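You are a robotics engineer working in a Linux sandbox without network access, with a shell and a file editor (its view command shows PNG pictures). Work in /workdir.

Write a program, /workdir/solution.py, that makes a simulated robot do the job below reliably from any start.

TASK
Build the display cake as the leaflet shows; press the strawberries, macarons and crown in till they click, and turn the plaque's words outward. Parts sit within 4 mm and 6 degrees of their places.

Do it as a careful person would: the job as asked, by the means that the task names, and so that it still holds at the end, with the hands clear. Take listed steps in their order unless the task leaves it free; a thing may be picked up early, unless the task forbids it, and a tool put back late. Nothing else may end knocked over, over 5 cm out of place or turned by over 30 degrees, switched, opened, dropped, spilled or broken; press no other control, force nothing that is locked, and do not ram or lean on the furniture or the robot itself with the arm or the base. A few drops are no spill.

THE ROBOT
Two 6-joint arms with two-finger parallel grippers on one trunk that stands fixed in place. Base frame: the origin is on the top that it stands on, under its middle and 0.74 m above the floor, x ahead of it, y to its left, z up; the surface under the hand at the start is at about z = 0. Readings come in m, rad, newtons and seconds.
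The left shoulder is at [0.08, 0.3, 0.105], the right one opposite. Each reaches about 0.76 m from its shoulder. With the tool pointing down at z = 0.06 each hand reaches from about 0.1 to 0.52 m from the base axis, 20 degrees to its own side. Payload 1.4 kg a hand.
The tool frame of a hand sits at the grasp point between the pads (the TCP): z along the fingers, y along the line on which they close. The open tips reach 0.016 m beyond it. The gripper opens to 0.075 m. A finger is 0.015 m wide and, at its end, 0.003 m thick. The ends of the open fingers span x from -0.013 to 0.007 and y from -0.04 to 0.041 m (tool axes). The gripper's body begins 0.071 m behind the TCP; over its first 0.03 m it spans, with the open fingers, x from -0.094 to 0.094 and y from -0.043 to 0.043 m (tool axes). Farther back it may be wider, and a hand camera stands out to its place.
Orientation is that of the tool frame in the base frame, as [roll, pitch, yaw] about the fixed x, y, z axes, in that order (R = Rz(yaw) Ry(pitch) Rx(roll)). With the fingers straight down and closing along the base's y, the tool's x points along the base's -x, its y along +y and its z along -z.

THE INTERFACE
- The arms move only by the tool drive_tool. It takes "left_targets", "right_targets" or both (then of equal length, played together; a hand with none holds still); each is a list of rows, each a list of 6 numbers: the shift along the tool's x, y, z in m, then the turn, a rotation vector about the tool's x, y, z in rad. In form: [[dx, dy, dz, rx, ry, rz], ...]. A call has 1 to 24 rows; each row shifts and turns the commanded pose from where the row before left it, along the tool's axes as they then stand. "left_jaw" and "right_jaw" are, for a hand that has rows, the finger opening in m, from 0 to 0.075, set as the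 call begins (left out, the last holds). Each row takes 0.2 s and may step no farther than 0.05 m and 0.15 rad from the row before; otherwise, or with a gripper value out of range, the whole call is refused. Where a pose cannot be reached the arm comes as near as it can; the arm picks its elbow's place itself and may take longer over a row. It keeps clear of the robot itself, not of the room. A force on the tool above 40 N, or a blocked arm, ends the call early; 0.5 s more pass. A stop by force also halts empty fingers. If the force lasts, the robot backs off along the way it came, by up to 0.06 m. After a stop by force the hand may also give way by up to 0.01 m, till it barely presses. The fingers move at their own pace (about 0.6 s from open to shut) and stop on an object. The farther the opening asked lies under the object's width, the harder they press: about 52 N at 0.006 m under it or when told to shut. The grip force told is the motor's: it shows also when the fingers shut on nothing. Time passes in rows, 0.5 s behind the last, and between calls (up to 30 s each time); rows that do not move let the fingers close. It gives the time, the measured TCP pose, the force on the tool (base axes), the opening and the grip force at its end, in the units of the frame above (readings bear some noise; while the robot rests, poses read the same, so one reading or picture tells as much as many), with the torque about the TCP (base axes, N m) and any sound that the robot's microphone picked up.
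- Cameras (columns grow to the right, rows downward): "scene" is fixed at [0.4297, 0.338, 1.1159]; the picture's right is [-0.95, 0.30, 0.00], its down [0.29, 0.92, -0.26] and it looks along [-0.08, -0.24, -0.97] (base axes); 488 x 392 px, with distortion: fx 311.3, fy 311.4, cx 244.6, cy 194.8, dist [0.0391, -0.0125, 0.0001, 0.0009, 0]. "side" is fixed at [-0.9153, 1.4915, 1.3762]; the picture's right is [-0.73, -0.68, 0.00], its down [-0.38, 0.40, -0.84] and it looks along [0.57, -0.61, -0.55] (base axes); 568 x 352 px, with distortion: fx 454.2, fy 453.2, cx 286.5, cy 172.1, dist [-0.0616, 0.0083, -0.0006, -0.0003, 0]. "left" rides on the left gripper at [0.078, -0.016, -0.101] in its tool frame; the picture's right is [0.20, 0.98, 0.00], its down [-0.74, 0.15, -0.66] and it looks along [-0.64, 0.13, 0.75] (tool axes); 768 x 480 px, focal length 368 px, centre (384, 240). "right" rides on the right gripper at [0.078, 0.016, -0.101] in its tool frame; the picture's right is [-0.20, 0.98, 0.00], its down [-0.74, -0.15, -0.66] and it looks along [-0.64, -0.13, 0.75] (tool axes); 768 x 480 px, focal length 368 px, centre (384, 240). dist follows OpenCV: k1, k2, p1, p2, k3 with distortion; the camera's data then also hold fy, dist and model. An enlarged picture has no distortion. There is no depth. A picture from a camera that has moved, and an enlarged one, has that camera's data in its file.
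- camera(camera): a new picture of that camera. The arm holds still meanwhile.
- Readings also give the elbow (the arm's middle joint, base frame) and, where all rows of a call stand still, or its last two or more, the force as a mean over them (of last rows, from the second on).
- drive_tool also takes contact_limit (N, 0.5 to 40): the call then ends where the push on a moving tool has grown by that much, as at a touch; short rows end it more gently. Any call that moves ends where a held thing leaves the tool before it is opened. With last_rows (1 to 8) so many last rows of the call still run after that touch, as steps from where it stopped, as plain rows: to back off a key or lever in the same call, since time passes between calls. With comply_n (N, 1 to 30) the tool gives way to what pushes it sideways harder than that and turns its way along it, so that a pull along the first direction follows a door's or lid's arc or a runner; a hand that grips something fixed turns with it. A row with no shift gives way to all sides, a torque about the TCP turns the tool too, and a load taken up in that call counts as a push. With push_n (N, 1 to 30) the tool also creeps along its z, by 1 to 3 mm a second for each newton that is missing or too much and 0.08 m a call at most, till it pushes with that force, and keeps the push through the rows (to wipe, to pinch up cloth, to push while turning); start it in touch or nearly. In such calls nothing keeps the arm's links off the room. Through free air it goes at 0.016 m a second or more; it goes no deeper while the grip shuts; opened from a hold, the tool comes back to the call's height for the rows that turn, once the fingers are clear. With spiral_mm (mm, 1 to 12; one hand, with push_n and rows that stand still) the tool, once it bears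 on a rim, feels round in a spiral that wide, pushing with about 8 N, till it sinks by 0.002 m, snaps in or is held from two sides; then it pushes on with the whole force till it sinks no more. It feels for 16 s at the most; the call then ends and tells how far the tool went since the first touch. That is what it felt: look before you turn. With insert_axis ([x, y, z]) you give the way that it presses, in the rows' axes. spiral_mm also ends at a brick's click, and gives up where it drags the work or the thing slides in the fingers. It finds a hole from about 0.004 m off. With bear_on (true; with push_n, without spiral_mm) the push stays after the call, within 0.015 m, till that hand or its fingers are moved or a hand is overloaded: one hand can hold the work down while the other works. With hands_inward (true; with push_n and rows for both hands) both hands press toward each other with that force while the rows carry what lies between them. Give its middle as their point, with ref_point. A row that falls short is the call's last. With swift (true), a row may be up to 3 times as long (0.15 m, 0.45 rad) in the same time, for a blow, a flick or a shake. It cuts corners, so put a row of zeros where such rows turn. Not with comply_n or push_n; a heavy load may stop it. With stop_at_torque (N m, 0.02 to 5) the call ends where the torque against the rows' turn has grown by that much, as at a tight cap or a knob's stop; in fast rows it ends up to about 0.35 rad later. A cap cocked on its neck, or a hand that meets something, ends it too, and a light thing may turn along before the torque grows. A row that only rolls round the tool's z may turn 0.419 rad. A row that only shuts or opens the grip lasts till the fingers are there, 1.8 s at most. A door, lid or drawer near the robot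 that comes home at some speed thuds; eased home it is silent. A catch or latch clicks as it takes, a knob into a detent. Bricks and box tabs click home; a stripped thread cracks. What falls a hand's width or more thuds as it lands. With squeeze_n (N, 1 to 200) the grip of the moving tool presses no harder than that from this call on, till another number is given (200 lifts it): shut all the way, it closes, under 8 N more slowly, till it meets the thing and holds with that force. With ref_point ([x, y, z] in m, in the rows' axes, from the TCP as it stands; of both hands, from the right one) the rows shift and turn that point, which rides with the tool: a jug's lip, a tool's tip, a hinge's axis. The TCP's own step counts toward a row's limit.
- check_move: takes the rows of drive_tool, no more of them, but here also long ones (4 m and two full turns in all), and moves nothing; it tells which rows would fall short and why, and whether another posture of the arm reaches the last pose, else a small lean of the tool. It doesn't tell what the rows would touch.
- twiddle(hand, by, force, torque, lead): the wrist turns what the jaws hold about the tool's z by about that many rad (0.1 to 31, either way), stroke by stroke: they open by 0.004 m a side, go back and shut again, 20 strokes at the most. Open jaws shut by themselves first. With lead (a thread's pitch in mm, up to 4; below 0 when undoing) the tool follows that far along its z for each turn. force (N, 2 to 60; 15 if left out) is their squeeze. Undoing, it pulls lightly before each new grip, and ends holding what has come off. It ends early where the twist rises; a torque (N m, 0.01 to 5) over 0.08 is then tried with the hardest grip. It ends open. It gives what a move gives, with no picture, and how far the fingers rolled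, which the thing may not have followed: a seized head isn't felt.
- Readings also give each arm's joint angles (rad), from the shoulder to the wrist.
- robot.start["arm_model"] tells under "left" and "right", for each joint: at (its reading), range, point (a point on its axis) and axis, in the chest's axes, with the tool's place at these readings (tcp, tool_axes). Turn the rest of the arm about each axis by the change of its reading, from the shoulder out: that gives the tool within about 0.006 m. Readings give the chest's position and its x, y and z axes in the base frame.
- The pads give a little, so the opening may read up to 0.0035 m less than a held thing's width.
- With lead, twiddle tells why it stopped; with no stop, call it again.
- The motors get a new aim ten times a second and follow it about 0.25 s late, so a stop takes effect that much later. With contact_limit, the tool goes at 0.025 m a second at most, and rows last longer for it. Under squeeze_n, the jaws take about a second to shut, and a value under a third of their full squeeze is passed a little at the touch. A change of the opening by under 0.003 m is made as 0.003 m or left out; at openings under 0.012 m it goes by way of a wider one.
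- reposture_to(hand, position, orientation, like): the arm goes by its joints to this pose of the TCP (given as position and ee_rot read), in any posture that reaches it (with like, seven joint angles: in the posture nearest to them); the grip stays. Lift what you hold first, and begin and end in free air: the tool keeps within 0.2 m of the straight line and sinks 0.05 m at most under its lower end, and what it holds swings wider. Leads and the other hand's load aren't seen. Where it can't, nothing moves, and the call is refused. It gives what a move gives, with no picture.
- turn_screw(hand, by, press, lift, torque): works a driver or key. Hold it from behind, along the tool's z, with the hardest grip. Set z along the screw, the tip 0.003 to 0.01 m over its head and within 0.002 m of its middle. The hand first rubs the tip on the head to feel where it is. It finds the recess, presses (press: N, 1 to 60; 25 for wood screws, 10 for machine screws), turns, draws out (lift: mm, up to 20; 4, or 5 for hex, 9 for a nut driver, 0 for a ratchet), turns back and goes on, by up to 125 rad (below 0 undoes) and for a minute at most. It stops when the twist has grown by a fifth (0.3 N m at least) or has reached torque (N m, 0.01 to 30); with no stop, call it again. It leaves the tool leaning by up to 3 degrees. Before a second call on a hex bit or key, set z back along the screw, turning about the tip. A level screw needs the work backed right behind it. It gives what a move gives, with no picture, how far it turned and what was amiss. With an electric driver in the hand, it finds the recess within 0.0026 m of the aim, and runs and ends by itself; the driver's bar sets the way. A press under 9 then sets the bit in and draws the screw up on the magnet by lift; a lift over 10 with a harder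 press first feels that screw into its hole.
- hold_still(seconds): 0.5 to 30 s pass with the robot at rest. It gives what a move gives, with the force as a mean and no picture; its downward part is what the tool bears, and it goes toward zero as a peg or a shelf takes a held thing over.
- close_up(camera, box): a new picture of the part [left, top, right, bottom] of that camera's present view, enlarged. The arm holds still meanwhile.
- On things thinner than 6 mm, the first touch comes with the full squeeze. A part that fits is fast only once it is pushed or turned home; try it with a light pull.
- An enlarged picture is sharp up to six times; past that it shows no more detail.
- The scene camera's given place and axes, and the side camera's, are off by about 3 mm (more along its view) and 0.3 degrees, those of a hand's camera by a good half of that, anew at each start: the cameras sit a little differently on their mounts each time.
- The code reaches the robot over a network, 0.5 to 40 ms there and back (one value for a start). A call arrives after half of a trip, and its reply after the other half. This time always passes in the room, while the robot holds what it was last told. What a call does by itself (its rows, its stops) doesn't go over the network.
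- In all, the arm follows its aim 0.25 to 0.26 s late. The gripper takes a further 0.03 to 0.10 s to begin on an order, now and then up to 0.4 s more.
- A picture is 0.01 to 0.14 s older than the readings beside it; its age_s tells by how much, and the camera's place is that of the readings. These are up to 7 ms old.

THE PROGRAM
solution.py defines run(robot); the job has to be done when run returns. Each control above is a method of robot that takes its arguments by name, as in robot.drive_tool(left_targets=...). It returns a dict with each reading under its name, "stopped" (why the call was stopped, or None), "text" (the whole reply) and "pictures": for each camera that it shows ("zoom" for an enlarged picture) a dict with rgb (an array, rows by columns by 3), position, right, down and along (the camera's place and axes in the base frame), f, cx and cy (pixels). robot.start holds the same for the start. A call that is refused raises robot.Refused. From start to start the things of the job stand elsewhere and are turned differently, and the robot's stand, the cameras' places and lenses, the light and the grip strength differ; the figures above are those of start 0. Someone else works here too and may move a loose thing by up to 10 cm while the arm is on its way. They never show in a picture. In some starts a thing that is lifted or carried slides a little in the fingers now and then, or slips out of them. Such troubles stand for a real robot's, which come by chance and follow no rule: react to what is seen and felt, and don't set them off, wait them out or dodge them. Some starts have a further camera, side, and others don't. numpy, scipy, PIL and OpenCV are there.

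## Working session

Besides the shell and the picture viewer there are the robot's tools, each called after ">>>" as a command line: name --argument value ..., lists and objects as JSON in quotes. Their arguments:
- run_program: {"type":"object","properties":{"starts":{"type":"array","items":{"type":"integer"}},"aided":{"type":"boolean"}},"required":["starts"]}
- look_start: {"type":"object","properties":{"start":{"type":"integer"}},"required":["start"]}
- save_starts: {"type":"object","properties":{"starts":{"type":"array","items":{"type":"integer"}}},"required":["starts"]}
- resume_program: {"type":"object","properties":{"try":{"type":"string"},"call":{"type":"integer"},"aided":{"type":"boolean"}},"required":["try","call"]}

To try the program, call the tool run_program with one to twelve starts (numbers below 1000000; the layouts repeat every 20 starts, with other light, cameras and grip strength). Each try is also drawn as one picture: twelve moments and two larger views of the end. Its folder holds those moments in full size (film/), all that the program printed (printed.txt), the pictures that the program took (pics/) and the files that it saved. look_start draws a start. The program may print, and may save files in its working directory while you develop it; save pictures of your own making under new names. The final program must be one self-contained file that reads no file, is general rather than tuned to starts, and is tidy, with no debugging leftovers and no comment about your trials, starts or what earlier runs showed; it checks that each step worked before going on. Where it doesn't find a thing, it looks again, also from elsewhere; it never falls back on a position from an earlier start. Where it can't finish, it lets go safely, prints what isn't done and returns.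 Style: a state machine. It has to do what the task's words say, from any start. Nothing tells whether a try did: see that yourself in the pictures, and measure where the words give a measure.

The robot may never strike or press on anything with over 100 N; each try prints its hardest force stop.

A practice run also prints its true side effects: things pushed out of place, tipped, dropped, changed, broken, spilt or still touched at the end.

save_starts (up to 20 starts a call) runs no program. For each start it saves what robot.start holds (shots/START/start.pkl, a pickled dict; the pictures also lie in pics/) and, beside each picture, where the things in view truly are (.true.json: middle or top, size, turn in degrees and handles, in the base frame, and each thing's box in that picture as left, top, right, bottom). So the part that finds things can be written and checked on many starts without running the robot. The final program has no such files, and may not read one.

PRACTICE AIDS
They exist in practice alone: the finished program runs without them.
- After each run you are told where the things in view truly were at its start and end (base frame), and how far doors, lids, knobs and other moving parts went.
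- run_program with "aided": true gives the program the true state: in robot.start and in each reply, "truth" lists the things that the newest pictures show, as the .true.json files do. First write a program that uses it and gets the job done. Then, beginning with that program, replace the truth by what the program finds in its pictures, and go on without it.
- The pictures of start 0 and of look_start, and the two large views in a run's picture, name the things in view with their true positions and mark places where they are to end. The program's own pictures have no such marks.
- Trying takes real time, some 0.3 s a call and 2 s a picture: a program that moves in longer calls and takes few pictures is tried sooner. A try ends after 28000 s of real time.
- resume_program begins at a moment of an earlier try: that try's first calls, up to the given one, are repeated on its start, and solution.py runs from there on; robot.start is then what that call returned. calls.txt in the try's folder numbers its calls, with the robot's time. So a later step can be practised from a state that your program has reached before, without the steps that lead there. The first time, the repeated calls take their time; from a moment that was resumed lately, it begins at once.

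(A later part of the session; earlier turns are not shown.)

```bash
cd /workdir; cat src/c_vision.py
```

```text
# ---------------------------------------------------------------- pictures

# Typical looks: colour, weight, then the mean and the spread of
# (log red/green, log blue/green, log brightness), all relative to white icing.
LOOKS = [
    (WHITE, 1.0, (0.0, 0.01, 0.0), (0.03, 0.035, 0.22)),
    (WHITE, 0.4, (0.04, -0.05, -0.4), (0.05, 0.07, 0.3)),
    (RED, 1.0, (1.05, -0.05, -0.85), (0.33, 0.11, 0.32)),
    (RED, 0.5, (1.15, -0.3, -1.25), (0.3, 0.17, 0.3)),
    (RED, 0.5, (1.2, 0.0, -1.9), (0.4, 0.15, 0.4)),
    (GREEN, 1.0, (-0.14, -0.52, -0.4), (0.055, 0.11, 0.3)),
    (BLUE, 1.0, (-0.22, 0.25, -0.38), (0.09, 0.08, 0.27)),
    (PINK, 1.0, (0.52, 0.22, -0.45), (0.14, 0.07, 0.3)),
    (BROWN, 1.0, (0.29, -0.17, -1.25), (0.08, 0.08, 0.25)),
    (GOLD, 1.0, (0.19, -0.76, -0.6), (0.055, 0.11, 0.35)),
    (GOLD, 0.7, (0.26, -0.92, -0.95), (0.08, 0.22, 0.45)),
    (SPONGE, 0.7, (0.18, -0.5, -0.35), (0.045, 0.055, 0.25)),
    (PLYWOOD, 1.5, (0.12, -0.22, -0.28), (0.03, 0.045, 0.25)),
    (TABLE, 1.5, (0.2, -0.29, -0.35), (0.035, 0.05, 0.25)),
    (DARK, 1.0, (0.02, 0.02, -1.15), (0.055, 0.07, 0.35)),
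    (DARK, 0.5, (0.12, -0.15, -1.9), (0.12, 0.2, 0.4)),
    (UNKNOWN, 1.0, (0.0, 0.0, -0.8), (0.6, 0.6, 0.9)),
]


def colour_features(rgb, white):
    c = rgb / np.float32(white)
    c = np.log(np.where(rgb > 248, c.max(-1, keepdims=True), c) + np.float32(0.05))  # a clipped channel is the brightest
    return np.stack([c[..., 0] - c[..., 1], c[..., 2] - c[..., 1], c.mean(-1)], -1)


def colour_odds(rgb, white):
    """For each pixel, how probable each colour is."""
    features = colour_features(rgb, white)
    odds = np.full(features.shape[:-1] + (len(COLOURS),), 1e-12, np.float32)
    for colour, weight, mean, spread in LOOKS:
        z = (features - np.float32(mean)) / np.float32(spread)
        odds[..., colour] += weight / np.prod(spread) * np.exp(-0.5 * np.einsum("...k,...k", z, z))
    return odds / odds.sum(-1, keepdims=True)


def guess_white(rgb):
    pixels = np.reshape(rgb, (-1, 3))[::5].astype(float)
    return 0.95 * np.median(pixels[pixels.min(1) >= np.percentile(pixels.min(1), 96)], 0)


def icing_white(view, cake):
    """The colour of the cake's icing in a view, allowing for clipped pixels; None if too little of it shows."""
    points = apply(cake, np.vstack([ring(r, 40, z=CAKE_TOP) for r in (8, 15, 53, 57, 95)]) / 1000)
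    pixels = view.project(points[~view.hidden(points, [(CAKE, cake)])])
    if len(pixels) < 25:
        return None
    rgb = sample(view.rgb, pixels[None])[0] + 1
    rgb = rgb[rgb[:, 2] >= np.percentile(rgb[:, 2], 15)]
    unclipped = rgb[rgb.max(1) <= max(245, np.percentile(rgb.max(1), 10))]
    return np.median(unclipped / unclipped[:, 2:], 0) * np.median(rgb[:, 2])


def camera_pose(picture):
    axes = np.c_[picture["right"], picture["down"], picture["along"]]
    u, _, vt = np.linalg.svd(axes)
    return frame(u @ vt, picture["position"])


def sample(image, pixels):
    """Bilinear values of an image at an (n, m, 2) array of pixels."""
    pixels = np.asarray(pixels, np.float32)
    return cv2.remap(image, pixels[..., 0], pixels[..., 1], cv2.INTER_LINEAR, borderMode=cv2.BORDER_REPLICATE)


class View:
    """A picture and the pose of its camera.

    screens are the bodies of the camera's own hand; covered marks the pixels that other arms may hide.
    """

    def __init__(self, picture, pose, white, screens=()):
        self.rgb = np.asarray(picture["rgb"], np.float32)
        self.f, self.centre = picture["f"], np.array([picture["cx"], picture["cy"]]) - 0.5
        self.size = np.array(self.rgb.shape[1::-1])
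        self.pose, self.white = pose, white
        self.covered = np.zeros(self.rgb.shape[:2], np.uint8)
        self._screens = [(shape, inverse(pose) @ T) for shape, T in screens]
        self._odds = None

    @property
    def screens(self):
        return [(shape, self.pose @ T) for shape, T in self._screens]

    @property
    def eye(self):
        return self.pose[:3, 3]

    @property
    def odds(self):
        if self._odds is None:
            self._odds = colour_odds(cv2.GaussianBlur(self.rgb, (0, 0), 0.6), self.white)
        return self._odds

    def depth(self, points):
        return (points - self.eye) @ self.pose[:3, 2]

    def cover(self, centres, radii):
        """Mark the pixels that spheres hide."""
        for pixel, depth, radius in zip(self.project(centres), self.depth(centres), radii):
            if depth > radius:
                cv2.circle(self.covered, tuple(int(k) for k in np.clip(pixel, -1e5, 1e5)), int(self.f * radius / depth), 1, -1)

    def window(self, point, radius, count):
        """The picture within a radius (m) round a point, resampled to count pixels across."""
        scale = count * self.depth(point) / (2 * radius * self.f)
        corner = self.project(point) - count / 2 / scale
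        warp = np.c_[scale * np.eye(2), -scale * corner]
        rgb = cv2.GaussianBlur(self.rgb, (0, 0), 0.3 / scale) if scale < 0.7 else self.rgb
        cx, cy = (self.centre - corner) * scale + 0.5
        small = View(dict(rgb=cv2.warpAffine(rgb, warp, (count, count), borderMode=cv2.BORDER_REPLICATE),
                          f=self.f * scale, cx=cx, cy=cy), self.pose, self.white, self.screens)
        small.covered = cv2.warpAffine(self.covered, warp, (count, count), flags=cv2.INTER_NEAREST, borderValue=1)
        return small

    def project(self, points):
        local = (points - self.eye) @ self.pose[:3, :3]
        return local[..., :2] / np.maximum(local[..., 2:], 1e-3) * self.f + self.centre

    def rays(self, pixels):
        xy = (np.asarray(pixels, float) - self.centre) / self.f
        return unit(np.concatenate([xy, np.ones_like(xy[..., :1])], -1)) @ self.pose[:3, :3].T

    def on_level(self, pixels, z):
        rays = self.rays(pixels)
        return self.eye + rays * (z - self.eye[2]) / np.minimum(rays[..., 2:], -1e-3)

    def shows(self, pixels, margin=0):
        inside = np.all((pixels >= margin) & (pixels <= self.size - 1 - margin), -1)
        u, v = (np.clip(pixels[..., k], 0, self.size[k] - 1).astype(int) for k in (0, 1))
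        return inside & (self.covered[v, u] == 0)

    def paint(self, bodies):
        """The colour that each pixel would have if it showed the bodies, which are listed from back to front."""
        image = np.full(self.rgb.shape[:2], UNKNOWN, np.uint8)
        for shape, T in bodies:
            local = inverse(self.pose) @ T
            eye = apply(inverse(T), self.eye)
            order = np.abs(shape.piece_centres[:, 2] - eye[2]) + 0.01 * np.linalg.norm(shape.piece_centres - eye, axis=1)
            for index in np.argsort(-order):
                points = apply(local, shape.pieces[index][0])
                front, back = points[points[:, 2] > 0.02], points[points[:, 2] <= 0.02]
                if len(front) and len(back):
                    share = (front[:, None, 2:] - 0.02) / (front[:, None, 2:] - back[:, 2:])
                    front = np.vstack([front, (front[:, None] + share * (back - front[:, None])).reshape(-1, 3)])
                if len(front):
                    pixels = np.clip(front[:, :2] / front[:, 2:] * self.f + self.centre, -3e4, 3e4)
                    hull = cv2.convexHull(np.rint(pixels * 16).astype(np.int32))
                    cv2.fillConvexPoly(image, hull, int(shape.colours[index]), cv2.LINE_8, 4)
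        return image

    def first_hits(self, rays, bodies):
        """For each ray the body, piece and colour that it meets first (-1, -1, UNKNOWN for none), and how far."""
        nearest = np.full(len(rays), np.inf)
        body, piece, colour = np.full(len(rays), -1), np.full(len(rays), -1), np.full(len(rays), UNKNOWN)
        for index, (shape, T) in enumerate(bodies):
            offset = apply(T, shape.centre) - self.eye
            near = np.nonzero((rays @ offset) ** 2 > offset @ offset - shape.radius ** 2)[0]
            if not len(near):
                continue
            t, which = shape.cast(apply(inverse(T), self.eye), rays[near] @ T[:3, :3])
            won = t < nearest[near]
            hit = near[won]
            nearest[hit], body[hit], piece[hit], colour[hit] = t[won], index, which[won], shape.colours[which[won]]
        return body, piece, colour, nearest

    def hidden(self, points, bodies=()):
        """Whether points lie outside the picture, or behind the robot or the bodies."""
        return ~self.shows(self.project(points)) | screened(self.eye, points, list(bodies) + self.screens)


def screened(eye, points, bodies):
    """Whether bodies stand between an eye and each of some points."""
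    rays, distance = unit(points - eye), np.linalg.norm(points - eye, axis=1)
    return np.any([shape.cast(apply(inverse(T), eye), rays @ T[:3, :3])[0] < distance - 0.001 for shape, T in bodies], 0)


def outline(view, shape, pose, others=(), creases=False, most=500):
    """Visible edges of a shape: points in its frame, normals in the picture, and the colours inside and outside.

    With creases, edges that have the same colour on both sides are included.
    """
    to_eye = apply(inverse(pose), view.eye) - shape.edge_at
    facing = np.array([np.sum(normal * unit(to_eye), 1) for normal in (shape.edge_n1, shape.edge_n2)])
    edge = np.nonzero((facing[0] * facing[1] < 0) | (creases & shape.edge_sharp & (facing.min(0) > 0.15)))[0]
    edge = edge[view.shows(view.project(apply(pose, shape.edge_at[edge])), 4)]
    across = np.cross(shape.edge_step[edge], to_eye[edge])
    length = view.f * np.linalg.norm(across, axis=1) / np.sum(to_eye[edge] ** 2, 1)
    pitch = max(length.sum() / most, 2.0)
    chosen = np.diff(np.floor(np.cumsum(length) / pitch), prepend=0) > 0
    edge, across = edge[chosen], unit(across[chosen])
    across *= np.where(np.sum(across * (shape.edge_n1[edge] + shape.edge_n2[edge]), 1) < 0, -1, 1)[:, None]
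    across, rays = across @ pose[:3, :3].T, unit(-to_eye[edge]) @ pose[:3, :3].T
    probes = unit(np.vstack([rays + across * k / view.f for k in (-0.7, 1.5, -3.0, 4.0)]))
    bodies = [(shape, pose)] + list(others) + view.screens
    body, piece, colour, depth = (a.reshape(4, -1) for a in view.first_hits(probes, bodies))
    nearer = np.linalg.norm(to_eye[edge], axis=1) - depth
    keep = (body[0] == 0) & (piece[0] == shape.edge_piece[edge]) & ~((body[1:] > 0) & (nearer[1:] > 0.003)).any(0)
    folded = (facing.min(0)[edge] > 0) & (body[1] == 0) & (piece[1] == piece[0])
    keep &= (colour[0] != colour[1]) | (creases & (folded | (nearer[1] < -0.004)))
    normals = unit((across @ view.pose[:3, :3])[:, :2])
    return shape.edge_at[edge][keep], normals[keep], colour[0][keep], colour[1][keep]


def step_sizes(values, at, span):
    """Along axis 1: the mean of span values before each index in at, less the mean of span values after it."""
    total = np.concatenate([np.zeros_like(values[:, :1]), np.cumsum(values, 1)], 1)
    return (total[:, at] - total[:, at - span] - total[:, at + span + 1] + total[:, at + 1]) / span


def find_edges(view, pixels, normals, inside, outside, reach):
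    """Along each normal, the offset of the best edge, and its strength: up to 1 with the right colours, else 0.5."""
    if not len(pixels):
        return np.zeros(0), np.zeros(0)
    step = max(0.5, reach / 16)
    half, span = int(round(reach / step)), max(int(round(2.5 / step)), 2)
    along = np.arange(-half - span, half + span + 1) * step
    line = pixels[:, None] + along[:, None] * normals[:, None]
    tangent = normals[:, None, ::-1] * [1, -1]
    rgb = sum(sample(view.rgb, line + k * tangent) for k in (-1, 0, 1)) / 3
    odds = colour_odds(rgb, view.white)
    rows, at = np.arange(len(pixels)), np.arange(span, span + 2 * half + 1)
    inner, outer = odds[rows, :, inside], odds[rows, :, outside] * (outside != UNKNOWN)[:, None]
    drop = np.clip(step_sizes(inner - 0.5 * outer, at, span), -0.5, 1) * (inside != outside)[:, None]
    jump = np.linalg.norm(step_sizes(rgb, at, span), axis=-1)
    score = 0.6 * drop * np.minimum(jump / 15, 1) + 0.5 * jump ** 2 / (jump ** 2 + 18 ** 2) * (jump + 60) / (jump + 90)
    best = np.argmax(score * (1 - 0.35 * (along[at] / reach) ** 2), 1)
    window = at[best][:, None] + np.arange(-span, span + 1)
    colours = rgb[rows[:, None], window]
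    slope = np.maximum(np.einsum("nkc,nc->nk", np.diff(colours, axis=1), colours[:, -1] - colours[:, 0]), 0) ** 2 + 1e-9
    return np.sum(slope * (along[window][:, 1:] - step / 2), 1) / slope.sum(1), np.clip(score[rows, best], 0, 1)


class Fit:
    """A pose found in pictures, with its information matrix and the share of the outline that was seen there."""

    def __init__(self, pose, information, share, count):
        self.pose, self.information, self.share, self.count = pose, information, share, count


def fit_pose(views, shape, pose, others=(), reaches=(8, 4, 2.5), prior=None, spread=(0.02,) * 3 + (0.3,) * 3,
             creases=False):
    """Move a pose till the shape's outline lies on the colour edges of the views.

    The pose is drawn to prior (or to where it began) within spread: six deviations, or a weight matrix.
    """
    prior = pose if prior is None else prior
    stiffness = np.diag(1 / np.square(spread)) if np.ndim(spread) == 1 else spread
    information, share, count = np.zeros((6, 6)), 0.0, 0
    for reach in reaches:
        matches = []
        for view in views:
            points, normals, inside, outside = outline(view, shape, pose, others, creases and reach < 5)
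            pixels = view.project(apply(pose, points))
            offset, strength = find_edges(view, pixels, normals, inside, outside, reach)
            matches.append((view, points, normals, pixels + offset[:, None] * normals, strength))
        count = sum(len(match[1]) for match in matches)
        if count < 8:
            return Fit(pose, np.zeros((6, 6)), 0.0, count)
        for scale in np.geomspace(reach / 2, max(reach / 5, 0.6), 4):
            information, gradient, seen = np.zeros((6, 6)), np.zeros(6), 0.0
            for view, points, normals, found, strength in matches:
                world = apply(pose, points)
                pixels = view.project(world)
                error = np.sum((found - pixels) * normals, 1)
                depth = view.depth(world)
                pull = np.c_[normals * view.f, -np.sum(normals * (pixels - view.centre), 1)] / depth[:, None]
                pull = pull @ view.pose[:3, :3].T
                J = np.c_[pull, np.cross(world - pose[:3, 3], pull)]
                weight = np.where(strength > 0.08, strength, 0) / (1 + (error / scale) ** 2) ** 2 / (1 + scale ** 2)
                information += J.T @ (J * weight[:, None])
                gradient += J.T @ (weight * error)
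                seen += np.sum(np.minimum(strength / 0.4, 1) * (np.abs(error) < 1.2))
            pose = nudged(pose, np.linalg.solve(information + stiffness, gradient + stiffness @ difference(prior, pose)))
            share = seen / count
    return Fit(pose, information, share, count)


def best_shift(view, shape, pose, others=(), reach=60, rolls=(0.0,)):
    """Swing a pose about the camera, by up to reach pixels, to where its colours agree best with the picture."""
    corners = view.project(apply(pose, shape.points))
    low, high = np.maximum(corners.min(0), -reach), np.minimum(corners.max(0), view.size + reach)
    if np.any(high - low < 4):
        return pose
    pitch = max(np.sqrt(np.prod(high - low) / 6000), 1.0)
    pixels = np.stack(np.meshgrid(*(np.arange(a, b, pitch) for a, b in zip(low, high))), -1).reshape(-1, 2)
    body, _, colour, _ = view.first_hits(view.rays(pixels), [(shape, pose)] + list(others))
    groups = [np.nonzero((body == 0) & (colour == c))[0] for c in set(shape.colours) - {DARK}]
    groups = [g[::max(len(g) // 100, 1)] for g in groups if len(g) > 5]
    if not groups:
        return pose
    weight = np.concatenate([np.full(len(g), min(1, len(g) / 40) / len(g)) for g in groups])
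    pixels, colour = pixels[np.concatenate(groups)], colour[np.concatenate(groups)]
    step = max(reach / 15, 1.0)
    odds = ndimage.uniform_filter(view.odds, (int(step) | 1, int(step) | 1, 1))
    shifts = np.stack(np.meshgrid(*[np.arange(-15, 16) * step] * 2), -1).reshape(-1, 2)
    middle, best = pixels.mean(0), (-np.inf, None, None)
    for roll in rolls:
        moved = np.rint(middle + (pixels - middle) @ rot(2, roll)[:2, :2].T + shifts[:, None]).astype(int)
        u, v = np.clip(moved[..., 0], 0, view.size[0] - 1), np.clip(moved[..., 1], 0, view.size[1] - 1)
        score = np.where(view.shows(moved), odds[v, u, colour] + 0.2 * odds[v, u, DARK], 0.2) @ weight
        if score.max() > best[0]:
            best = (score.max(), shifts[score.argmax()], roll)
    before, after = view.rays(middle), view.rays(middle + best[1])
    R = turn(after * best[2]) @ swing(before, after)
    return frame(R, view.eye - R @ view.eye) @ pose


class Evidence:
    """What a view says for (+1) or against (-1) a part of each colour at each pixel, given the known bodies."""

    def __init__(self, view, ground, bodies):
        self.view = view
        bodies = sorted(bodies, key=lambda body: -np.linalg.norm(apply(body[1], body[0].centre) - view.eye))
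        self.expected, standing = view.paint(ground + bodies), view.paint(bodies)
        screened = cv2.dilate(np.uint8(view.paint(view.screens) != UNKNOWN), np.ones((3, 3))) > 0
        agrees = np.take_along_axis(view.odds, standing[..., None], -1)[..., 0] * (standing != UNKNOWN)
        self.least = np.where(screened, -0.1, -1 + 0.7 * np.maximum(agrees, view.odds[..., DARK])).astype(np.float32)
        self._maps = {}

    def of(self, colour):
        if colour not in self._maps:
            explained = cv2.dilate(np.uint8(self.expected == colour), np.ones((5, 5))) > 0
            votes = np.clip(2 * self.view.odds[..., colour] - 1, self.least, np.where(explained, 0, 1))
            self._maps[colour] = np.float32(votes * (self.view.covered == 0))
        return self._maps[colour]

    def match(self, kind, pose, reach=0):
        """The best score of a part within reach pixels of a pose, the shift in pixels for it, and the part's area."""
        image = self.view.paint([(kind.shape, pose)])
        x, y, width, height = cv2.boundingRect(np.uint8(image != UNKNOWN))
        if not width:
            return 0.0, np.zeros(2), 1
        template, scores = image[y:y + height, x:x + width], 0
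        for colour in set(np.unique(template)) - {UNKNOWN, DARK}:
            votes = np.pad(self.of(colour), reach)[y:y + height + 2 * reach, x:x + width + 2 * reach]
            weight = 1 if colour == kind.colour else 1.5
            scores = scores + weight * cv2.matchTemplate(votes, np.float32(template == colour), cv2.TM_CCORR)
        v, u = np.unravel_index(np.argmax(scores), np.shape(scores))
        return scores[v, u], np.array([u, v]) - reach, np.count_nonzero(template != UNKNOWN)


def resting_poses(kind, place, level):
    """Every way, in coarse steps, in which a part can rest on a level with its middle over a place."""
    poses = []
    for tilt in kind.rests:
        if kind.period:
            turns = np.arange(0, kind.period, 0.17)
        else:
            turns = np.linspace(0, 2 * np.pi, max(int(round(22 * np.sin(tilt))), 1), endpoint=False)
        for R in rot(2, turns) @ rot(1, tilt):
            lift = level - (kind.shape.points @ R[2]).min()
            poses.append(frame(R, np.r_[place[:2] - (R @ kind.shape.centre)[:2], lift]))
    return poses


class Sighting:
    """A part's pose as seen in a view, the share of its area that the view bears out, and the edge fit."""

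    def __init__(self, fit, score, area):
        self.pose, self.fit, self.score, self.quality = fit.pose, fit, score, score / area


def recognise(view, kind, poses, ground, bodies, reach, spread, level=True):
    """The best of several poses after fitting its outline; each may shift by reach (m), level or across the view."""
    middle = np.mean([apply(pose, kind.shape.centre) for pose in poses], 0)
    radius = 1.25 * kind.shape.radius + reach
    if view.depth(middle) < radius / 2:
        return None
    pitch = kind.shape.radius / 32
    evidence = Evidence(view.window(middle, radius, int(2 * radius / pitch)), ground, bodies)
    coarse = []
    for pose in poses:
        score, shift, _ = evidence.match(kind, pose, int(reach / pitch))
        centre = apply(pose, kind.shape.centre)
        pixel = evidence.view.project(centre) + shift
        moved = (evidence.view.on_level(pixel, centre[2]) if level
                 else view.eye + evidence.view.rays(pixel) * np.linalg.norm(centre - view.eye))
        coarse.append((score, shifted(pose, moved - centre)))
    coarse.sort(key=lambda entry: -entry[0])
    fine = view.window(middle, radius, int(min(2 * radius * view.f / view.depth(middle), 5 * radius / pitch)))
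    tried, best = [], None
    for score, pose in coarse:
        if score <= 0.6 * coarse[0][0] or len(tried) == 4:
            break
        if all(angle_between(pose[:3, 2], other[:3, 2]) > 0.4 for other in tried):
            tried.append(pose)
            pixel = fine.f / evidence.view.f
            fit = fit_pose([fine], kind.shape, pose, bodies, (4 * pixel, 3 * pixel, 4, 2.5, 2.5), spread=spread, creases=pixel > 1.5)
            score, _, area = evidence.match(kind, fit.pose)
            sighting = Sighting(fit, score * (0.5 + 0.5 * fit.share), area)
            best = sighting if best is None or sighting.score > best.score else best
    return best


def search_level(view, shape, poses):
    """Of many level poses of a large shape, the one whose colours agree best with the view."""
    middle = poses[len(poses) // 2]
    corners = view.project(apply(middle, shape.points))
    low, high = corners.min(0), corners.max(0)
    rays = view.rays(np.stack(np.meshgrid(*(np.linspace(a, b, 45) for a, b in zip(low, high))), -1).reshape(-1, 2))
    _, _, colour, depth = view.first_hits(rays, [(shape, middle)])
    groups = [np.nonzero(colour == c)[0] for c in set(shape.colours)]
    groups = [g[::len(g) // 60 + 1] for g in groups if len(g) > 12]
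    weight, chosen = np.concatenate([np.full(len(g), 1 / len(g)) for g in groups]), np.concatenate(groups)
    points = apply(inverse(middle), view.eye + rays[chosen] * depth[chosen, None])
    scores = []
    for batch in np.array_split(poses, len(poses) // 2000 + 1):
        pixels = view.project(apply(batch, points))
        u, v = (np.clip(np.rint(pixels[..., k]), 0, view.size[k] - 1).astype(int) for k in (0, 1))
        scores.append(np.where(view.shows(pixels), view.odds[v, u, colour[chosen]], 0.35) @ weight)
    return poses[np.argmax(np.concatenate(scores))]


def level_poses(x, y, yaw):
    x, y, yaw = (a.ravel() for a in np.meshgrid(x, y, yaw))
    return frame(rot(2, yaw), np.c_[x, y, 0 * x])
```

```bash
cd /workdir; cat src/d_world.py src/e_arms.py
```

```text
# ---------------------------------------------------------------- what is known of the table

class Solid:
    """An obstacle: a box with half sizes (x, y, z) or a drum with (radius, half height), round a pose."""

    def __init__(self, pose, half, owner=None):
        self.local, self.half, self.owner = inverse(pose), np.array(half, float), owner
        extent = np.abs(pose[:3, :3]) @ (self.half if len(half) == 3 else self.half[[0, 0, 1]])
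        self.low, self.high = pose[:3, 3] - extent, pose[:3, 3] + extent

    def distance(self, points):
        p = apply(self.local, points)
        if len(self.half) == 2:
            p = np.c_[np.hypot(p[:, 0], p[:, 1]), p[:, 2]]
        d = np.abs(p) - self.half
        return np.linalg.norm(np.maximum(d, 0), axis=1) + np.minimum(d.max(1), 0)


def slab(pose, x, y, z, owner=None):
    """A box obstacle from its extent, in millimetres, in a frame."""
    bounds = np.array([x, y, z]) / 1000
    return Solid(pose @ frame(p=bounds.mean(1)), np.ptp(bounds, axis=1) / 2, owner)


def post(pose, at, radius, low, high, owner=None):
    """An upright drum obstacle, in millimetres, in a frame."""
    return Solid(pose @ frame(p=np.array([at[0], at[1], (low + high) / 2]) / 1000), (radius / 1000, (high - low) / 2000), owner)


def rod(a, b, radius):
    a, b = np.array(a), np.array(b)
    return Solid(axis_frame((a + b) / 2, b - a), (radius, np.linalg.norm(b - a) / 2))


def robot_solids():
    base = np.eye(4)
    solids = [post(base, (0, 0), 58, 0, 50), post(base, (0, 0), 45, 50, 125), rod((0, 0, 0.09), (-0.19, 0, 0.6), 0.035)]
    for y in (300, -300):
        solids += [slab(base, (20, 100), (y - 105, y + 105), (0, 8)), post(base, (60, y), 45, 0, 60)]
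    return solids


def station_solids(pose):
    solids = [slab(pose, (-600, 700), (-900, 900), (-300, 0))]
    solids += [slab(pose, (-166, 114), sorted((160 * s, 420 * s)), (0, BOARD_TOP)) for s in (1, -1)]
    solids += [post(pose, at, 11, 0, BOSS_TOP, "boss") for at in SMALL_BOSSES + PILLAR_BOSSES + CANDLE_BOSSES]
    x, y = PLAQUE_RACK
    return solids + [
        slab(pose, (x - 8, x + 8), (y - 22, y + 22), (0, BOSS_TOP), "boss"),
        slab(pose @ frame(rot(1, np.radians(29.5)), [0.133, 0, 0]), (0, 200), (95, 525), (-20, 315)),  # leaflet
        slab(pose, (118, 335), (-188, 86), (0, 88)), slab(pose, (145, 320), (-130, 55), (0, 125)),  # carton
        slab(pose, (165, 320), (-450, -205), (0, 45), "cloth"),
        slab(pose, (-900, 400), (-1200, -538), (0, 118)), slab(pose, (-250, 400), (-1200, -585), (0, 190)),  # counter
        slab(pose, (60, 400), (-1200, -575), (0, 420)), slab(pose, (335, 700), (-1200, -350), (0, 1000))]  # wall


def cake_solids(pose):
    solids = [slab(pose, (-160, 110), (-120, 120), (0, 8)), post(pose, (0, 0), 100, 0, CAKE_TOP, "cake"),
              slab(pose, (HOLDER_X - 8, HOLDER_X + 8), (-33, 33), (0, HOLDER_TOP), "cake")]
    solids += [post(pose, at, 13, 0, ROSETTE_TOP, "cake") for at in np.vstack([CHOCOLATE_ROSETTES, CREAM_ROSETTES])]
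    return solids + [post(pose, at, 10.5, 0, SOCKET_TOP, "cake") for at in GOLD_SOCKETS]


def clearance(centres, radii, solids, enough=0.03):
    """For sets of spheres (..., n, 3): the least gap of each set to the solids, counted up to enough."""
    points = centres.reshape(-1, 3)
    r = np.broadcast_to(radii, centres.shape[:-1]).ravel()
    gaps = np.full(len(points), enough)
    low, high = (points - (r + enough)[:, None]).T.copy(), (points + (r + enough)[:, None]).T.copy()
    if len(points):
        least, most = low.min(1), high.max(1)
        for solid in solids:
            if np.all(solid.low < most) and np.all(solid.high > least):
                near = np.nonzero((low[2] < solid.high[2]) & (low[1] < solid.high[1]) & (high[1] > solid.low[1])
                                  & (low[0] < solid.high[0]) & (high[0] > solid.low[0]))[0]
                if len(near):
                    gaps[near] = np.minimum(gaps[near], solid.distance(points[near]) - r[near])
    return gaps.reshape(centres.shape[:-1]).min(-1)


def part_solids(kind, pose, owner=None):
    if kind is PLAQUE:
        return [slab(pose, (-3, 3), (-28, 28), (0, 40), owner)]
    solids = [post(pose, (0, 0), *(1000 * d), owner) for d in kind.drums]
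    if kind is TIER:
        solids += [post(pose, at, 9, TIER_TOP, PINK_TOP, owner) for at in PINK_ROSETTES]
    return solids


class Part:
    """A part on the table, in a hand (holder) or in its seat on the cake (seat)."""

    def __init__(self, kind, pose):
        self.kind, self.pose, self.seat, self.holder = kind, pose, None, None
        self.failures, self.words_known = 0, kind is not PLAQUE

    @property
    def middle(self):
        return apply(self.pose, self.kind.shape.centre)

    @property
    def loose(self):
        return self.seat is None and self.holder is None


class Seat:
    """A place on the cake, the part that is in it, and whether that has clicked home."""

    def __init__(self, kind, x, y, z):
        self.kind, self.local = kind, frame(p=np.array([x, y, z]) / 1000)
        self.part, self.clicked, self.given_up = None, False, False

    @property
    def done(self):
        return self.part is not None and (self.clicked or not self.kind.clicks)


class World:
    """The station, the cake with its seats, and the parts, in the base frame."""

    def __init__(self):
        self.station, self.cake, self.parts = None, None, []
        self.seats = [Seat(*entry) for entry in SEATS]

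    def move_cake(self, pose):
        """The cake stands level on the table, under this pose; what is seated goes with it."""
        self.cake = frame(rot(2, yaw_of(pose)), pose[:3, 3] * [1, 1, 0])
        for part in self.parts:
            if part.seat is not None:
                part.pose = self.cake @ part.seat.local

    def fill(self, seat, part):
        seat.part, part.seat, part.pose = part, seat, self.cake @ seat.local

    def vacate(self, seat):
        seat.part.seat = None
        seat.part, seat.clicked = None, False

    def forget(self, part):
        if part.seat is not None:
            self.vacate(part.seat)
        self.parts.remove(part)

    def ground(self):
        return [(STATION, self.station)]

    def bodies(self, without=None):
        return [(CAKE, self.cake)] + [(p.kind.shape, p.pose) for p in self.parts if p is not without and not p.holder]

    def solids(self, without=()):
        solids = robot_solids() + station_solids(self.station) + cake_solids(self.cake)
        solids += [solid for part in self.parts if not part.holder for solid in part_solids(part.kind, part.pose, part)]
        return [solid for solid in solids if not any(solid.owner is w or solid.owner == w for w in without)]

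    def levels(self, points):
        """The height of the flat top under each point; NaN off the table and where the fixed things stand."""
        x, y = (1000 * apply(inverse(self.station), points)[..., k] for k in (0, 1))
        u, v = (1000 * apply(inverse(self.cake), points)[..., k] for k in (0, 1))
        level = np.where((np.abs(x + 26) < 140) & (np.abs(np.abs(y) - 290) < 130), BOARD_TOP, 0.0)
        level = np.where((np.abs(u + 25) < 135) & (np.abs(v) < 120), 8.0, level)
        level = np.where(np.hypot(u, v) < 100, CAKE_TOP, level)
        outside = (np.abs(y) > 525) | (points[..., 0] < 0.0) | (x > np.where(y > -190, 135, 330))
        return np.where(outside, np.nan, level) / 1000

    def find_parts(self, view, kind):
        """Look through a view for loose parts of a kind that aren't known yet, and add them."""
        for x, y in {CANDLE: CANDLE_BOSSES, PLAQUE: [PLAQUE_RACK]}.get(kind, []):
            pose = self.station @ frame(p=np.array([x, y, BOARD_TOP]) / 1000)
            if self.missing(kind) and view.shows(view.project(pose[:3, 3]), 10) and all(
                    np.linalg.norm(part.pose[:3, 3] - pose[:3, 3]) > 0.015 for part in self.parts):
                sighting = recognise(view, kind, [pose], self.ground(), self.bodies(), 0.004, (0.003,) * 3 + (0.03,) * 3)
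                if sighting and sighting.quality > 0.1:
                    self.parts.append(Part(kind, sighting.pose))
        if self.missing(kind):
            votes = Evidence(view, self.ground(), self.bodies()).of(kind.colour).copy()
            for _ in range(8):
                sighting = self.missing(kind) and self.next_sighting(view, kind, votes)
                if not sighting:
                    break
                if sighting.quality > 0.3:
                    self.parts.append(Part(kind, sighting.pose))

    def contradicts(self, view, part):
        """Whether a view shows that a part isn't where it is thought to be."""
        kind = part.kind
        if view.depth(part.middle) < 0.05 or not view.shows(view.project(part.middle), 5):
            return False
        window = view.window(part.middle, 1.25 * kind.shape.radius + 0.004, 90)
        score, _, area = Evidence(window, self.ground(), self.bodies(part)).match(kind, part.pose, 3)
        return score < -0.3 * area

    def missing(self, kind):
        return kind.count - sum(part.kind is kind for part in self.parts)

    def resting_near(self, view, kind, pixel):
        """The coarse poses at rest of a part whose middle shows at a pixel."""
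        poses = resting_poses(kind, np.zeros(3), 0.0)
        centres, found = np.array([apply(pose, kind.shape.centre) for pose in poses]), []
        for level in (0.0, BOARD_TOP / 1000, CAKE_TOP / 1000):
            places = np.array([view.on_level(pixel, level + centre[2]) for centre in centres])
            fits = np.abs(self.levels(places[:, None] + ring(0.004, 4)) - level) < 0.003
            found += [shifted(pose, place - centre) for pose, place, centre, ok in zip(poses, places, centres, fits.any(1)) if ok]
        return found

    def next_sighting(self, view, kind, votes):
        """Examine the largest patch of the kind's colour in the votes, and strike it out of them."""
        rows, columns = np.nonzero(votes > 0.3)
        places = view.on_level(np.c_[columns, rows], 0.025)
        keep = np.isfinite(self.levels(places)) | (np.linalg.norm(places - self.cake[:3, 3], axis=1) < 0.14)
        if kind is CANDLE:
            keep &= apply(inverse(self.station), places)[:, 0] < 0.14
        rows, columns = rows[keep], columns[keep]
        if not len(rows):
            return None
        scale = view.f / np.median(view.depth(places[keep]))
        mask = np.zeros(votes.shape, np.float32)
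        mask[rows, columns] = 1
        density = cv2.GaussianBlur(mask, (0, 0), 0.45 * kind.shape.radius * scale)
        pixel = np.array(np.unravel_index(density.argmax(), density.shape)[::-1])
        near = np.hypot(columns - pixel[0], rows - pixel[1]) < 0.8 * kind.shape.radius * scale
        if near.sum() < 15e-6 * scale ** 2:
            return None
        votes[rows[near], columns[near]] = 0
        poses = self.resting_near(view, kind, pixel)
        sighting = poses and recognise(view, kind, poses, self.ground(), self.bodies(), 0.5 * kind.shape.radius, resting(kind))
        if not sighting:
            return Sighting(Fit(None, None, 0, 0), 0, 1)
        if sighting.quality > 0.3:
            votes[cv2.dilate(np.uint8(view.paint([(kind.shape, sighting.pose)]) != UNKNOWN), np.ones((5, 5))) > 0] = 0
        return sighting


def resting(kind):
    """How far a part that rests on the table may lie from a coarse guess."""
    return (0.005, 0.005, 0.003) + ((0.01, 0.01, 0.2) if kind is TIER else (0.15, 0.15, 0.2))


# ---------------------------------------------------------------- the arms

FULL_OPENING = 0.075
MOST_LEAN = 0.45  # rad; a command farther beyond its joint counts as a blocked arm
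COMPLIANCE = np.array([0, 0.8, 1.6, 5.0, 21.0, 15.0]) / 1000  # rad per N m, between a motor and its link
BACKLASH = np.array([2.4, 0.5, 0.2, 0.4, 0.5, 1.5]) / 1000
FRICTION = np.array([5.5, 7.5, 10.0, 7.5, 7.5, 7.0]) / 1000  # rad by which a moving joint trails its command
STIFFNESS = np.array([80.0, 80, 80, 10, 10, 10])  # N m per rad by which a command lies beyond its joint
LINK_MASSES = ((0, (0, 0, 0.13), 1.2, 1), (1, (0.12, 0, 0.05), 1.0, 2), (2, (0.04, 0, 0.03), 0.45, 3),
               (3, (-0.04, 0, -0.12), 0.9, 5))  # link, centre, kg, last joint that carries it
ERROR_SPREAD = np.array([30, 10, 10, 60, 45, 45] + [15, 12, 4] + [12, 12] + [2, 2, 2, 3, 3, 3]) / 1000


class Trouble(Exception):
    """A step that didn't work."""


def downward_torques(frames, point):
    """The torques of the joints that match one newton pressing down at a point."""
    upper, fore, wrist, tool = frames
    centre = apply(wrist, [WRIST_LINK, 0, 0])
    axes = np.stack([0 * centre, upper[..., :3, 1], fore[..., :3, 1], wrist[..., :3, 1], wrist[..., :3, 2], tool[..., :3, 2]], -2)
    pivots = np.stack([centre, upper[..., :3, 3], fore[..., :3, 3], wrist[..., :3, 3], centre, centre], -2)
    return np.sum(axes * np.cross(point[..., None, :] - pivots, -UP), -1)


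def gravity_torques(hand, q):
    frames = link_frames(hand, q)
    return sum(9.81 * mass * downward_torques(frames, apply(frames[link], middle)) * (np.arange(6) <= last)
               for link, middle, mass, last in LINK_MASSES)


def leaning(hand, q, point):
    """How far the commands must lie beyond the joints for each newton that a point of the tool presses down with."""
    frames = link_frames(hand, q)
    return downward_torques(frames, (frames[3] @ np.r_[point, 1])[..., :3]) / STIFFNESS


def rows_between(poses):
    steps = inverse(poses[:-1]) @ poses[1:]
    return np.c_[steps[:, :3, 3], rotvec(steps[:, :3, :3])]


class Arm:
    """One arm: its readings, the errors of those readings, and what it holds.

    errors: six joint offsets, a shift and a tilt of the base, and a shift and a turn of the camera on its mount.
    Joint vectors are those of the links (reading plus error) unless they are named read or command.
    aim is where the command would take the links in free air; while touching, moves begin from there.
    """

    def __init__(self, hand, start):
        self.hand, self.errors, self.base, self.sightings = hand, np.zeros(17), np.eye(4), []
        self.read_mount = inverse(read_tool(start, hand)) @ camera_pose(start["pictures"][hand])
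        self.read = self.command = read_joints(start, hand)
        self.lead, self.heading = np.zeros(6), np.zeros(6)
        self.jaw, self.width, self.force = FULL_OPENING, FULL_OPENING, np.zeros(3)
        self.white, self.part, self.hold, self.touching = None, None, None, False
        self.update(start)
        self.aim = self.q

    def update(self, reply):
        read = joints_for(self.hand, read_tool(reply, self.hand))
        coarse = read_joints(reply, self.hand)
        self.read = read if np.all(np.abs(read - coarse) < 0.02) else coarse
        self.width, self.force = reply[self.hand + "_grip_width"], np.array(reply[self.hand + "_force"])

    def bent(self, read, heading):
        return read + COMPLIANCE * gravity_torques(self.hand, read) - BACKLASH * heading

    @property
    def q(self):
        return self.bent(self.read, self.heading) + self.errors[:6]

    @property
    def origin(self):
        return self.aim if self.touching else self.q

    @property
    def tool(self):
        return self.tool_at(self.q)

    @property
    def mount(self):
        return nudged(self.read_mount, self.errors[11:])

    @property
    def camera(self):
        return self.tool @ self.mount

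    def tool_at(self, q):
        return self.base @ forward(self.hand, q)

    def joints(self, tool):
        return joints_for(self.hand, inverse(self.base) @ tool)

    def room(self, q):
        """How far (rad) joint vectors are from the limits, and from bringing the wrist over the base's axis."""
        wrist = apply(link_frames(self.hand, np.nan_to_num(q))[2], [WRIST_LINK, 0, 0]) - arm_base(self.hand)
        radius = wrist[..., 0] * np.cos(q[..., 0]) + wrist[..., 1] * np.sin(q[..., 0])
        return np.fmin(joint_room(q - self.errors[:6]), 4 * (radius - 0.04))

    def spheres(self, q, opening, load=None):
        centres, radii = arm_spheres(self.hand, q, opening, load)
        return apply(self.base, centres), radii

    def load(self):
        return None if self.part is None else part_spheres(self.part.kind, self.hold)

    def sight(self, view, fit, pose):
        """Note that a thing whose pose is known was fitted in a view of this hand's camera."""
        spread = 4 * np.linalg.inv(fit.information + np.eye(6)) + np.diag([0.0005] * 3 + [0.002] * 3) ** 2
        weights = np.linalg.cholesky(np.linalg.inv(spread)).T
        self.sightings.append((self.bent(self.read, self.heading), inverse(view.pose) @ fit.pose, pose, weights))

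    def calibrate(self):
        """Fit the errors to the sightings. Returns how far off each of them stays, in deviations."""
        bent = np.array([sighting[0] for sighting in self.sightings])

        def residuals(errors):
            self.errors, self.base = errors, frame(turn([errors[9], errors[10], 0]), errors[6:9])
            cameras = self.tool_at(bent + errors[:6]) @ self.mount
            misses = [weights @ difference(camera @ seen, pose) for camera, (_, seen, pose, weights) in zip(cameras, self.sightings)]
            return np.concatenate(misses + [errors / ERROR_SPREAD])

        best = least_squares(residuals, self.errors, loss="soft_l1", f_scale=2.0, x_scale=ERROR_SPREAD).x
        return np.sqrt(np.mean(residuals(best)[:-len(best)].reshape(-1, 6) ** 2, 1))

    def commands(self, path):
        """The commanded joints that take the links along a path from where they are, against friction and sag."""
        q, commands = self.origin, [self.command]
        sag = self.bent(path, 0) - path - (self.bent(q, 0) - q)
        heading, lead, last = self.heading, self.lead, q
        for goal, bend in zip(path, sag):
            moves = np.abs(goal - last) > 0.0012
            heading = np.where(moves, np.sign(goal - last), heading)
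            lead, last = np.where(moves, heading * FRICTION, lead), np.where(moves, goal, last)
            commands.append(self.command + goal - q - bend + lead - self.lead + BACKLASH * (heading - self.heading))
        return np.array(commands), heading, lead


def part_spheres(kind, pose):
    """Spheres (x, y, z, radius) that fill a part, carried by a pose."""
    if kind is PLAQUE:
        spheres = [(0, y, z, 0.0035) for y in np.linspace(-0.025, 0.025, 6) for z in (0.003, 0.02, 0.037)]
    else:
        spheres = []
        for radius, low, high in kind.drums:
            r = min(radius, (high - low) / 2)
            for z in np.linspace(low + r, high - r, int(np.ceil((high - low) / (1.6 * r)))):
                count = int(np.clip(3 * (radius - r) / r, 6, 16))
                spheres += [(*p, r) for p in (ring(radius - r, count, z=z) if radius > r + 0.001 else [(0, 0, z)])]
    spheres = np.array(spheres)
    return np.c_[apply(pose, spheres[:, :3]), spheres[:, 3]]


class Body:
    """The robot: moves both arms and takes pictures."""

    def __init__(self, robot):
        self.robot = robot
        self.arms = {hand: Arm(hand, robot.start) for hand in HANDS}
        self.reply = robot.start

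    def other(self, arm):
        return self.arms[OTHER[arm.hand]]

    def note(self, reply):
        self.reply = reply
        for arm in self.arms.values():
            arm.update(reply)
        return reply

    def follow(self, paths, jaw=None):
        """Move arms along paths of joint vectors, one row for each. Returns why it was stopped, or None."""
        plans = {arm: arm.commands(np.asarray(path)) for arm, path in paths.items()}
        count = max(len(path) for path in paths.values())
        for first in range(0, count, 24):
            last, arguments = min(first + 24, count), {}
            for arm, (commands, _, _) in plans.items():
                chunk = commands[np.minimum(np.arange(first, last + 1), len(commands) - 1)]
                arguments[arm.hand + "_targets"] = rows_between(forward(arm.hand, chunk)).tolist()
                if jaw is not None and first == 0:
                    arguments[arm.hand + "_jaw"] = arm.jaw = float(np.clip(jaw, 0, FULL_OPENING))
            stopped = self.note(self.robot.drive_tool(**arguments))["stopped"]
            if stopped:
                break
        for arm, (commands, heading, lead) in plans.items():
            arm.command, arm.heading, arm.lead, arm.aim = commands[-1], heading, lead, paths[arm][-1]
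            if stopped:
                arm.command, arm.lead, arm.aim = arm.read, np.zeros(6), arm.q
        return stopped

    def bear_down(self, arm, point, forces):
        """Press straight down at a point of the tool with growing forces, till something clicks, then ease off.

        Returns whether it clicked, and the tool's pose at the most force.
        """
        rest, lean, clicked, deepest = arm.command, leaning(arm.hand, arm.q, point), False, arm.tool
        most = min(MOST_LEAN / np.abs(lean).max(), *np.where(lean > 0, JOINT_HIGH - rest, rest - JOINT_LOW) / (np.abs(lean) + 1e-9))
        for force in sorted({min(force, most) for force in forces}) + [0.0]:
            if clicked and force:
                continue
            goal = rest + force * lean
            commands = np.linspace(arm.command, goal, int(np.abs(goal - arm.command).max() / 0.04) + 3)
            reply = self.note(self.robot.drive_tool(**{arm.hand + "_targets": rows_between(forward(arm.hand, commands)).tolist()}))
            arm.command, clicked, deepest = goal, clicked or "click" in reply["text"], arm.tool if force else deepest
            if reply["stopped"]:
                arm.command, arm.lead, arm.aim = arm.read, np.zeros(6), arm.q
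                break
        return clicked, deepest

    def rows(self, arm, corners, step):
        """Joint vectors along straight joint moves through the corners, eased at each, at most step (m) apart."""
        rows, start = [], arm.origin
        for corner in corners:
            fine = rows_between(arm.tool_at(np.linspace(start, corner, 21)))
            length = 20 * max(np.linalg.norm(fine[:, :3], axis=1).max(), np.linalg.norm(fine[:, 3:], axis=1).max() / 3)
            strides = np.ones(1)
            while length * strides.max() / strides.sum() > step:
                ramp = np.arange(1, len(strides) + 2)
                strides = np.minimum(np.minimum(ramp, 0.8 * ramp[::-1]), 2.4)
            rows += list(start + np.outer(np.cumsum(strides) / strides.sum(), corner - start))
            start = corner
        return np.array(rows)

    def travel(self, routes, jaw=None):
        """Move arms through free air, each along its list of corners."""
        stopped = self.follow({arm: self.rows(arm, corners, 0.038) for arm, corners in routes.items()}, jaw)
        if stopped:
            raise Trouble("stopped on the way: " + stopped)

    def line(self, arm, goal, step=0.012, jaw=None):
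        """Move a tool straight to a pose, gently at the end."""
        start = arm.tool_at(arm.origin)
        change = difference(goal, start)
        count = int(max(np.linalg.norm(change[:3]), np.linalg.norm(change[3:]) / 6) / step) + 1
        shares = np.r_[np.arange(1, count) / count, 1 - 0.25 / count, 1] if count > 1 else [1.0]
        path = arm.joints(np.array([nudged(start, change * share) for share in shares]))
        if np.any(arm.room(path) < -0.03):
            raise Trouble("a straight move is out of reach")
        stopped = self.follow({arm: path}, jaw)
        if stopped:
            raise Trouble("stopped in a straight move: " + stopped)

    def settle(self, arm, goal, tolerance=0.0008, tries=3):
        """Nudge a tool until it is at a pose. Returns the distance that is left."""
        for _ in range(tries):
            if np.linalg.norm(arm.tool[:3, 3] - goal[:3, 3]) < tolerance:
                break
            self.line(arm, goal, 0.006)
        return np.linalg.norm(arm.tool[:3, 3] - goal[:3, 3])

    def grip(self, arm, opening):
        """Set the jaws while the arm holds still."""
        arm.jaw = float(np.clip(opening, 0, FULL_OPENING))
        return self.note(self.robot.drive_tool(**{arm.hand + "_targets": [[0.0] * 6], arm.hand + "_jaw": arm.jaw}))

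    def picture(self, camera, pose=None, points=None):
        """A new picture; with the camera's pose and some points, an enlarged one that shows these points."""
        if points is None:
            return self.robot.camera(camera=camera)["pictures"][camera]
        whole = self.robot.start["pictures"][camera]
        size = np.array(whole["rgb"].shape[1::-1])
        local = apply(inverse(pose), points)
        pixels = local[:, :2] / np.maximum(local[:, 2:], 0.02) * whole["f"] + [whole["cx"], whole["cy"]]
        low, high = np.clip(pixels.min(0), 0, size), np.clip(pixels.max(0), 0, size)
        half = size / 2 * np.clip(((high - low) / size).max(), 1 / 6, 0.98)
        middle = np.clip((low + high) / 2, half, size - half)
        box = [int(k) for k in np.r_[middle - half, middle + half]]
        return self.robot.close_up(camera=camera, box=box)["pictures"]["zoom"]

    def hand_view(self, arm, points=None):
        picture = self.picture(arm.hand, arm.camera, points)
        pose = arm.camera @ inverse(arm.read_mount) @ inverse(forward(arm.hand, arm.read)) @ camera_pose(picture)
        return View(picture, pose, arm.white, hand_bodies(arm.tool, arm.width))
```

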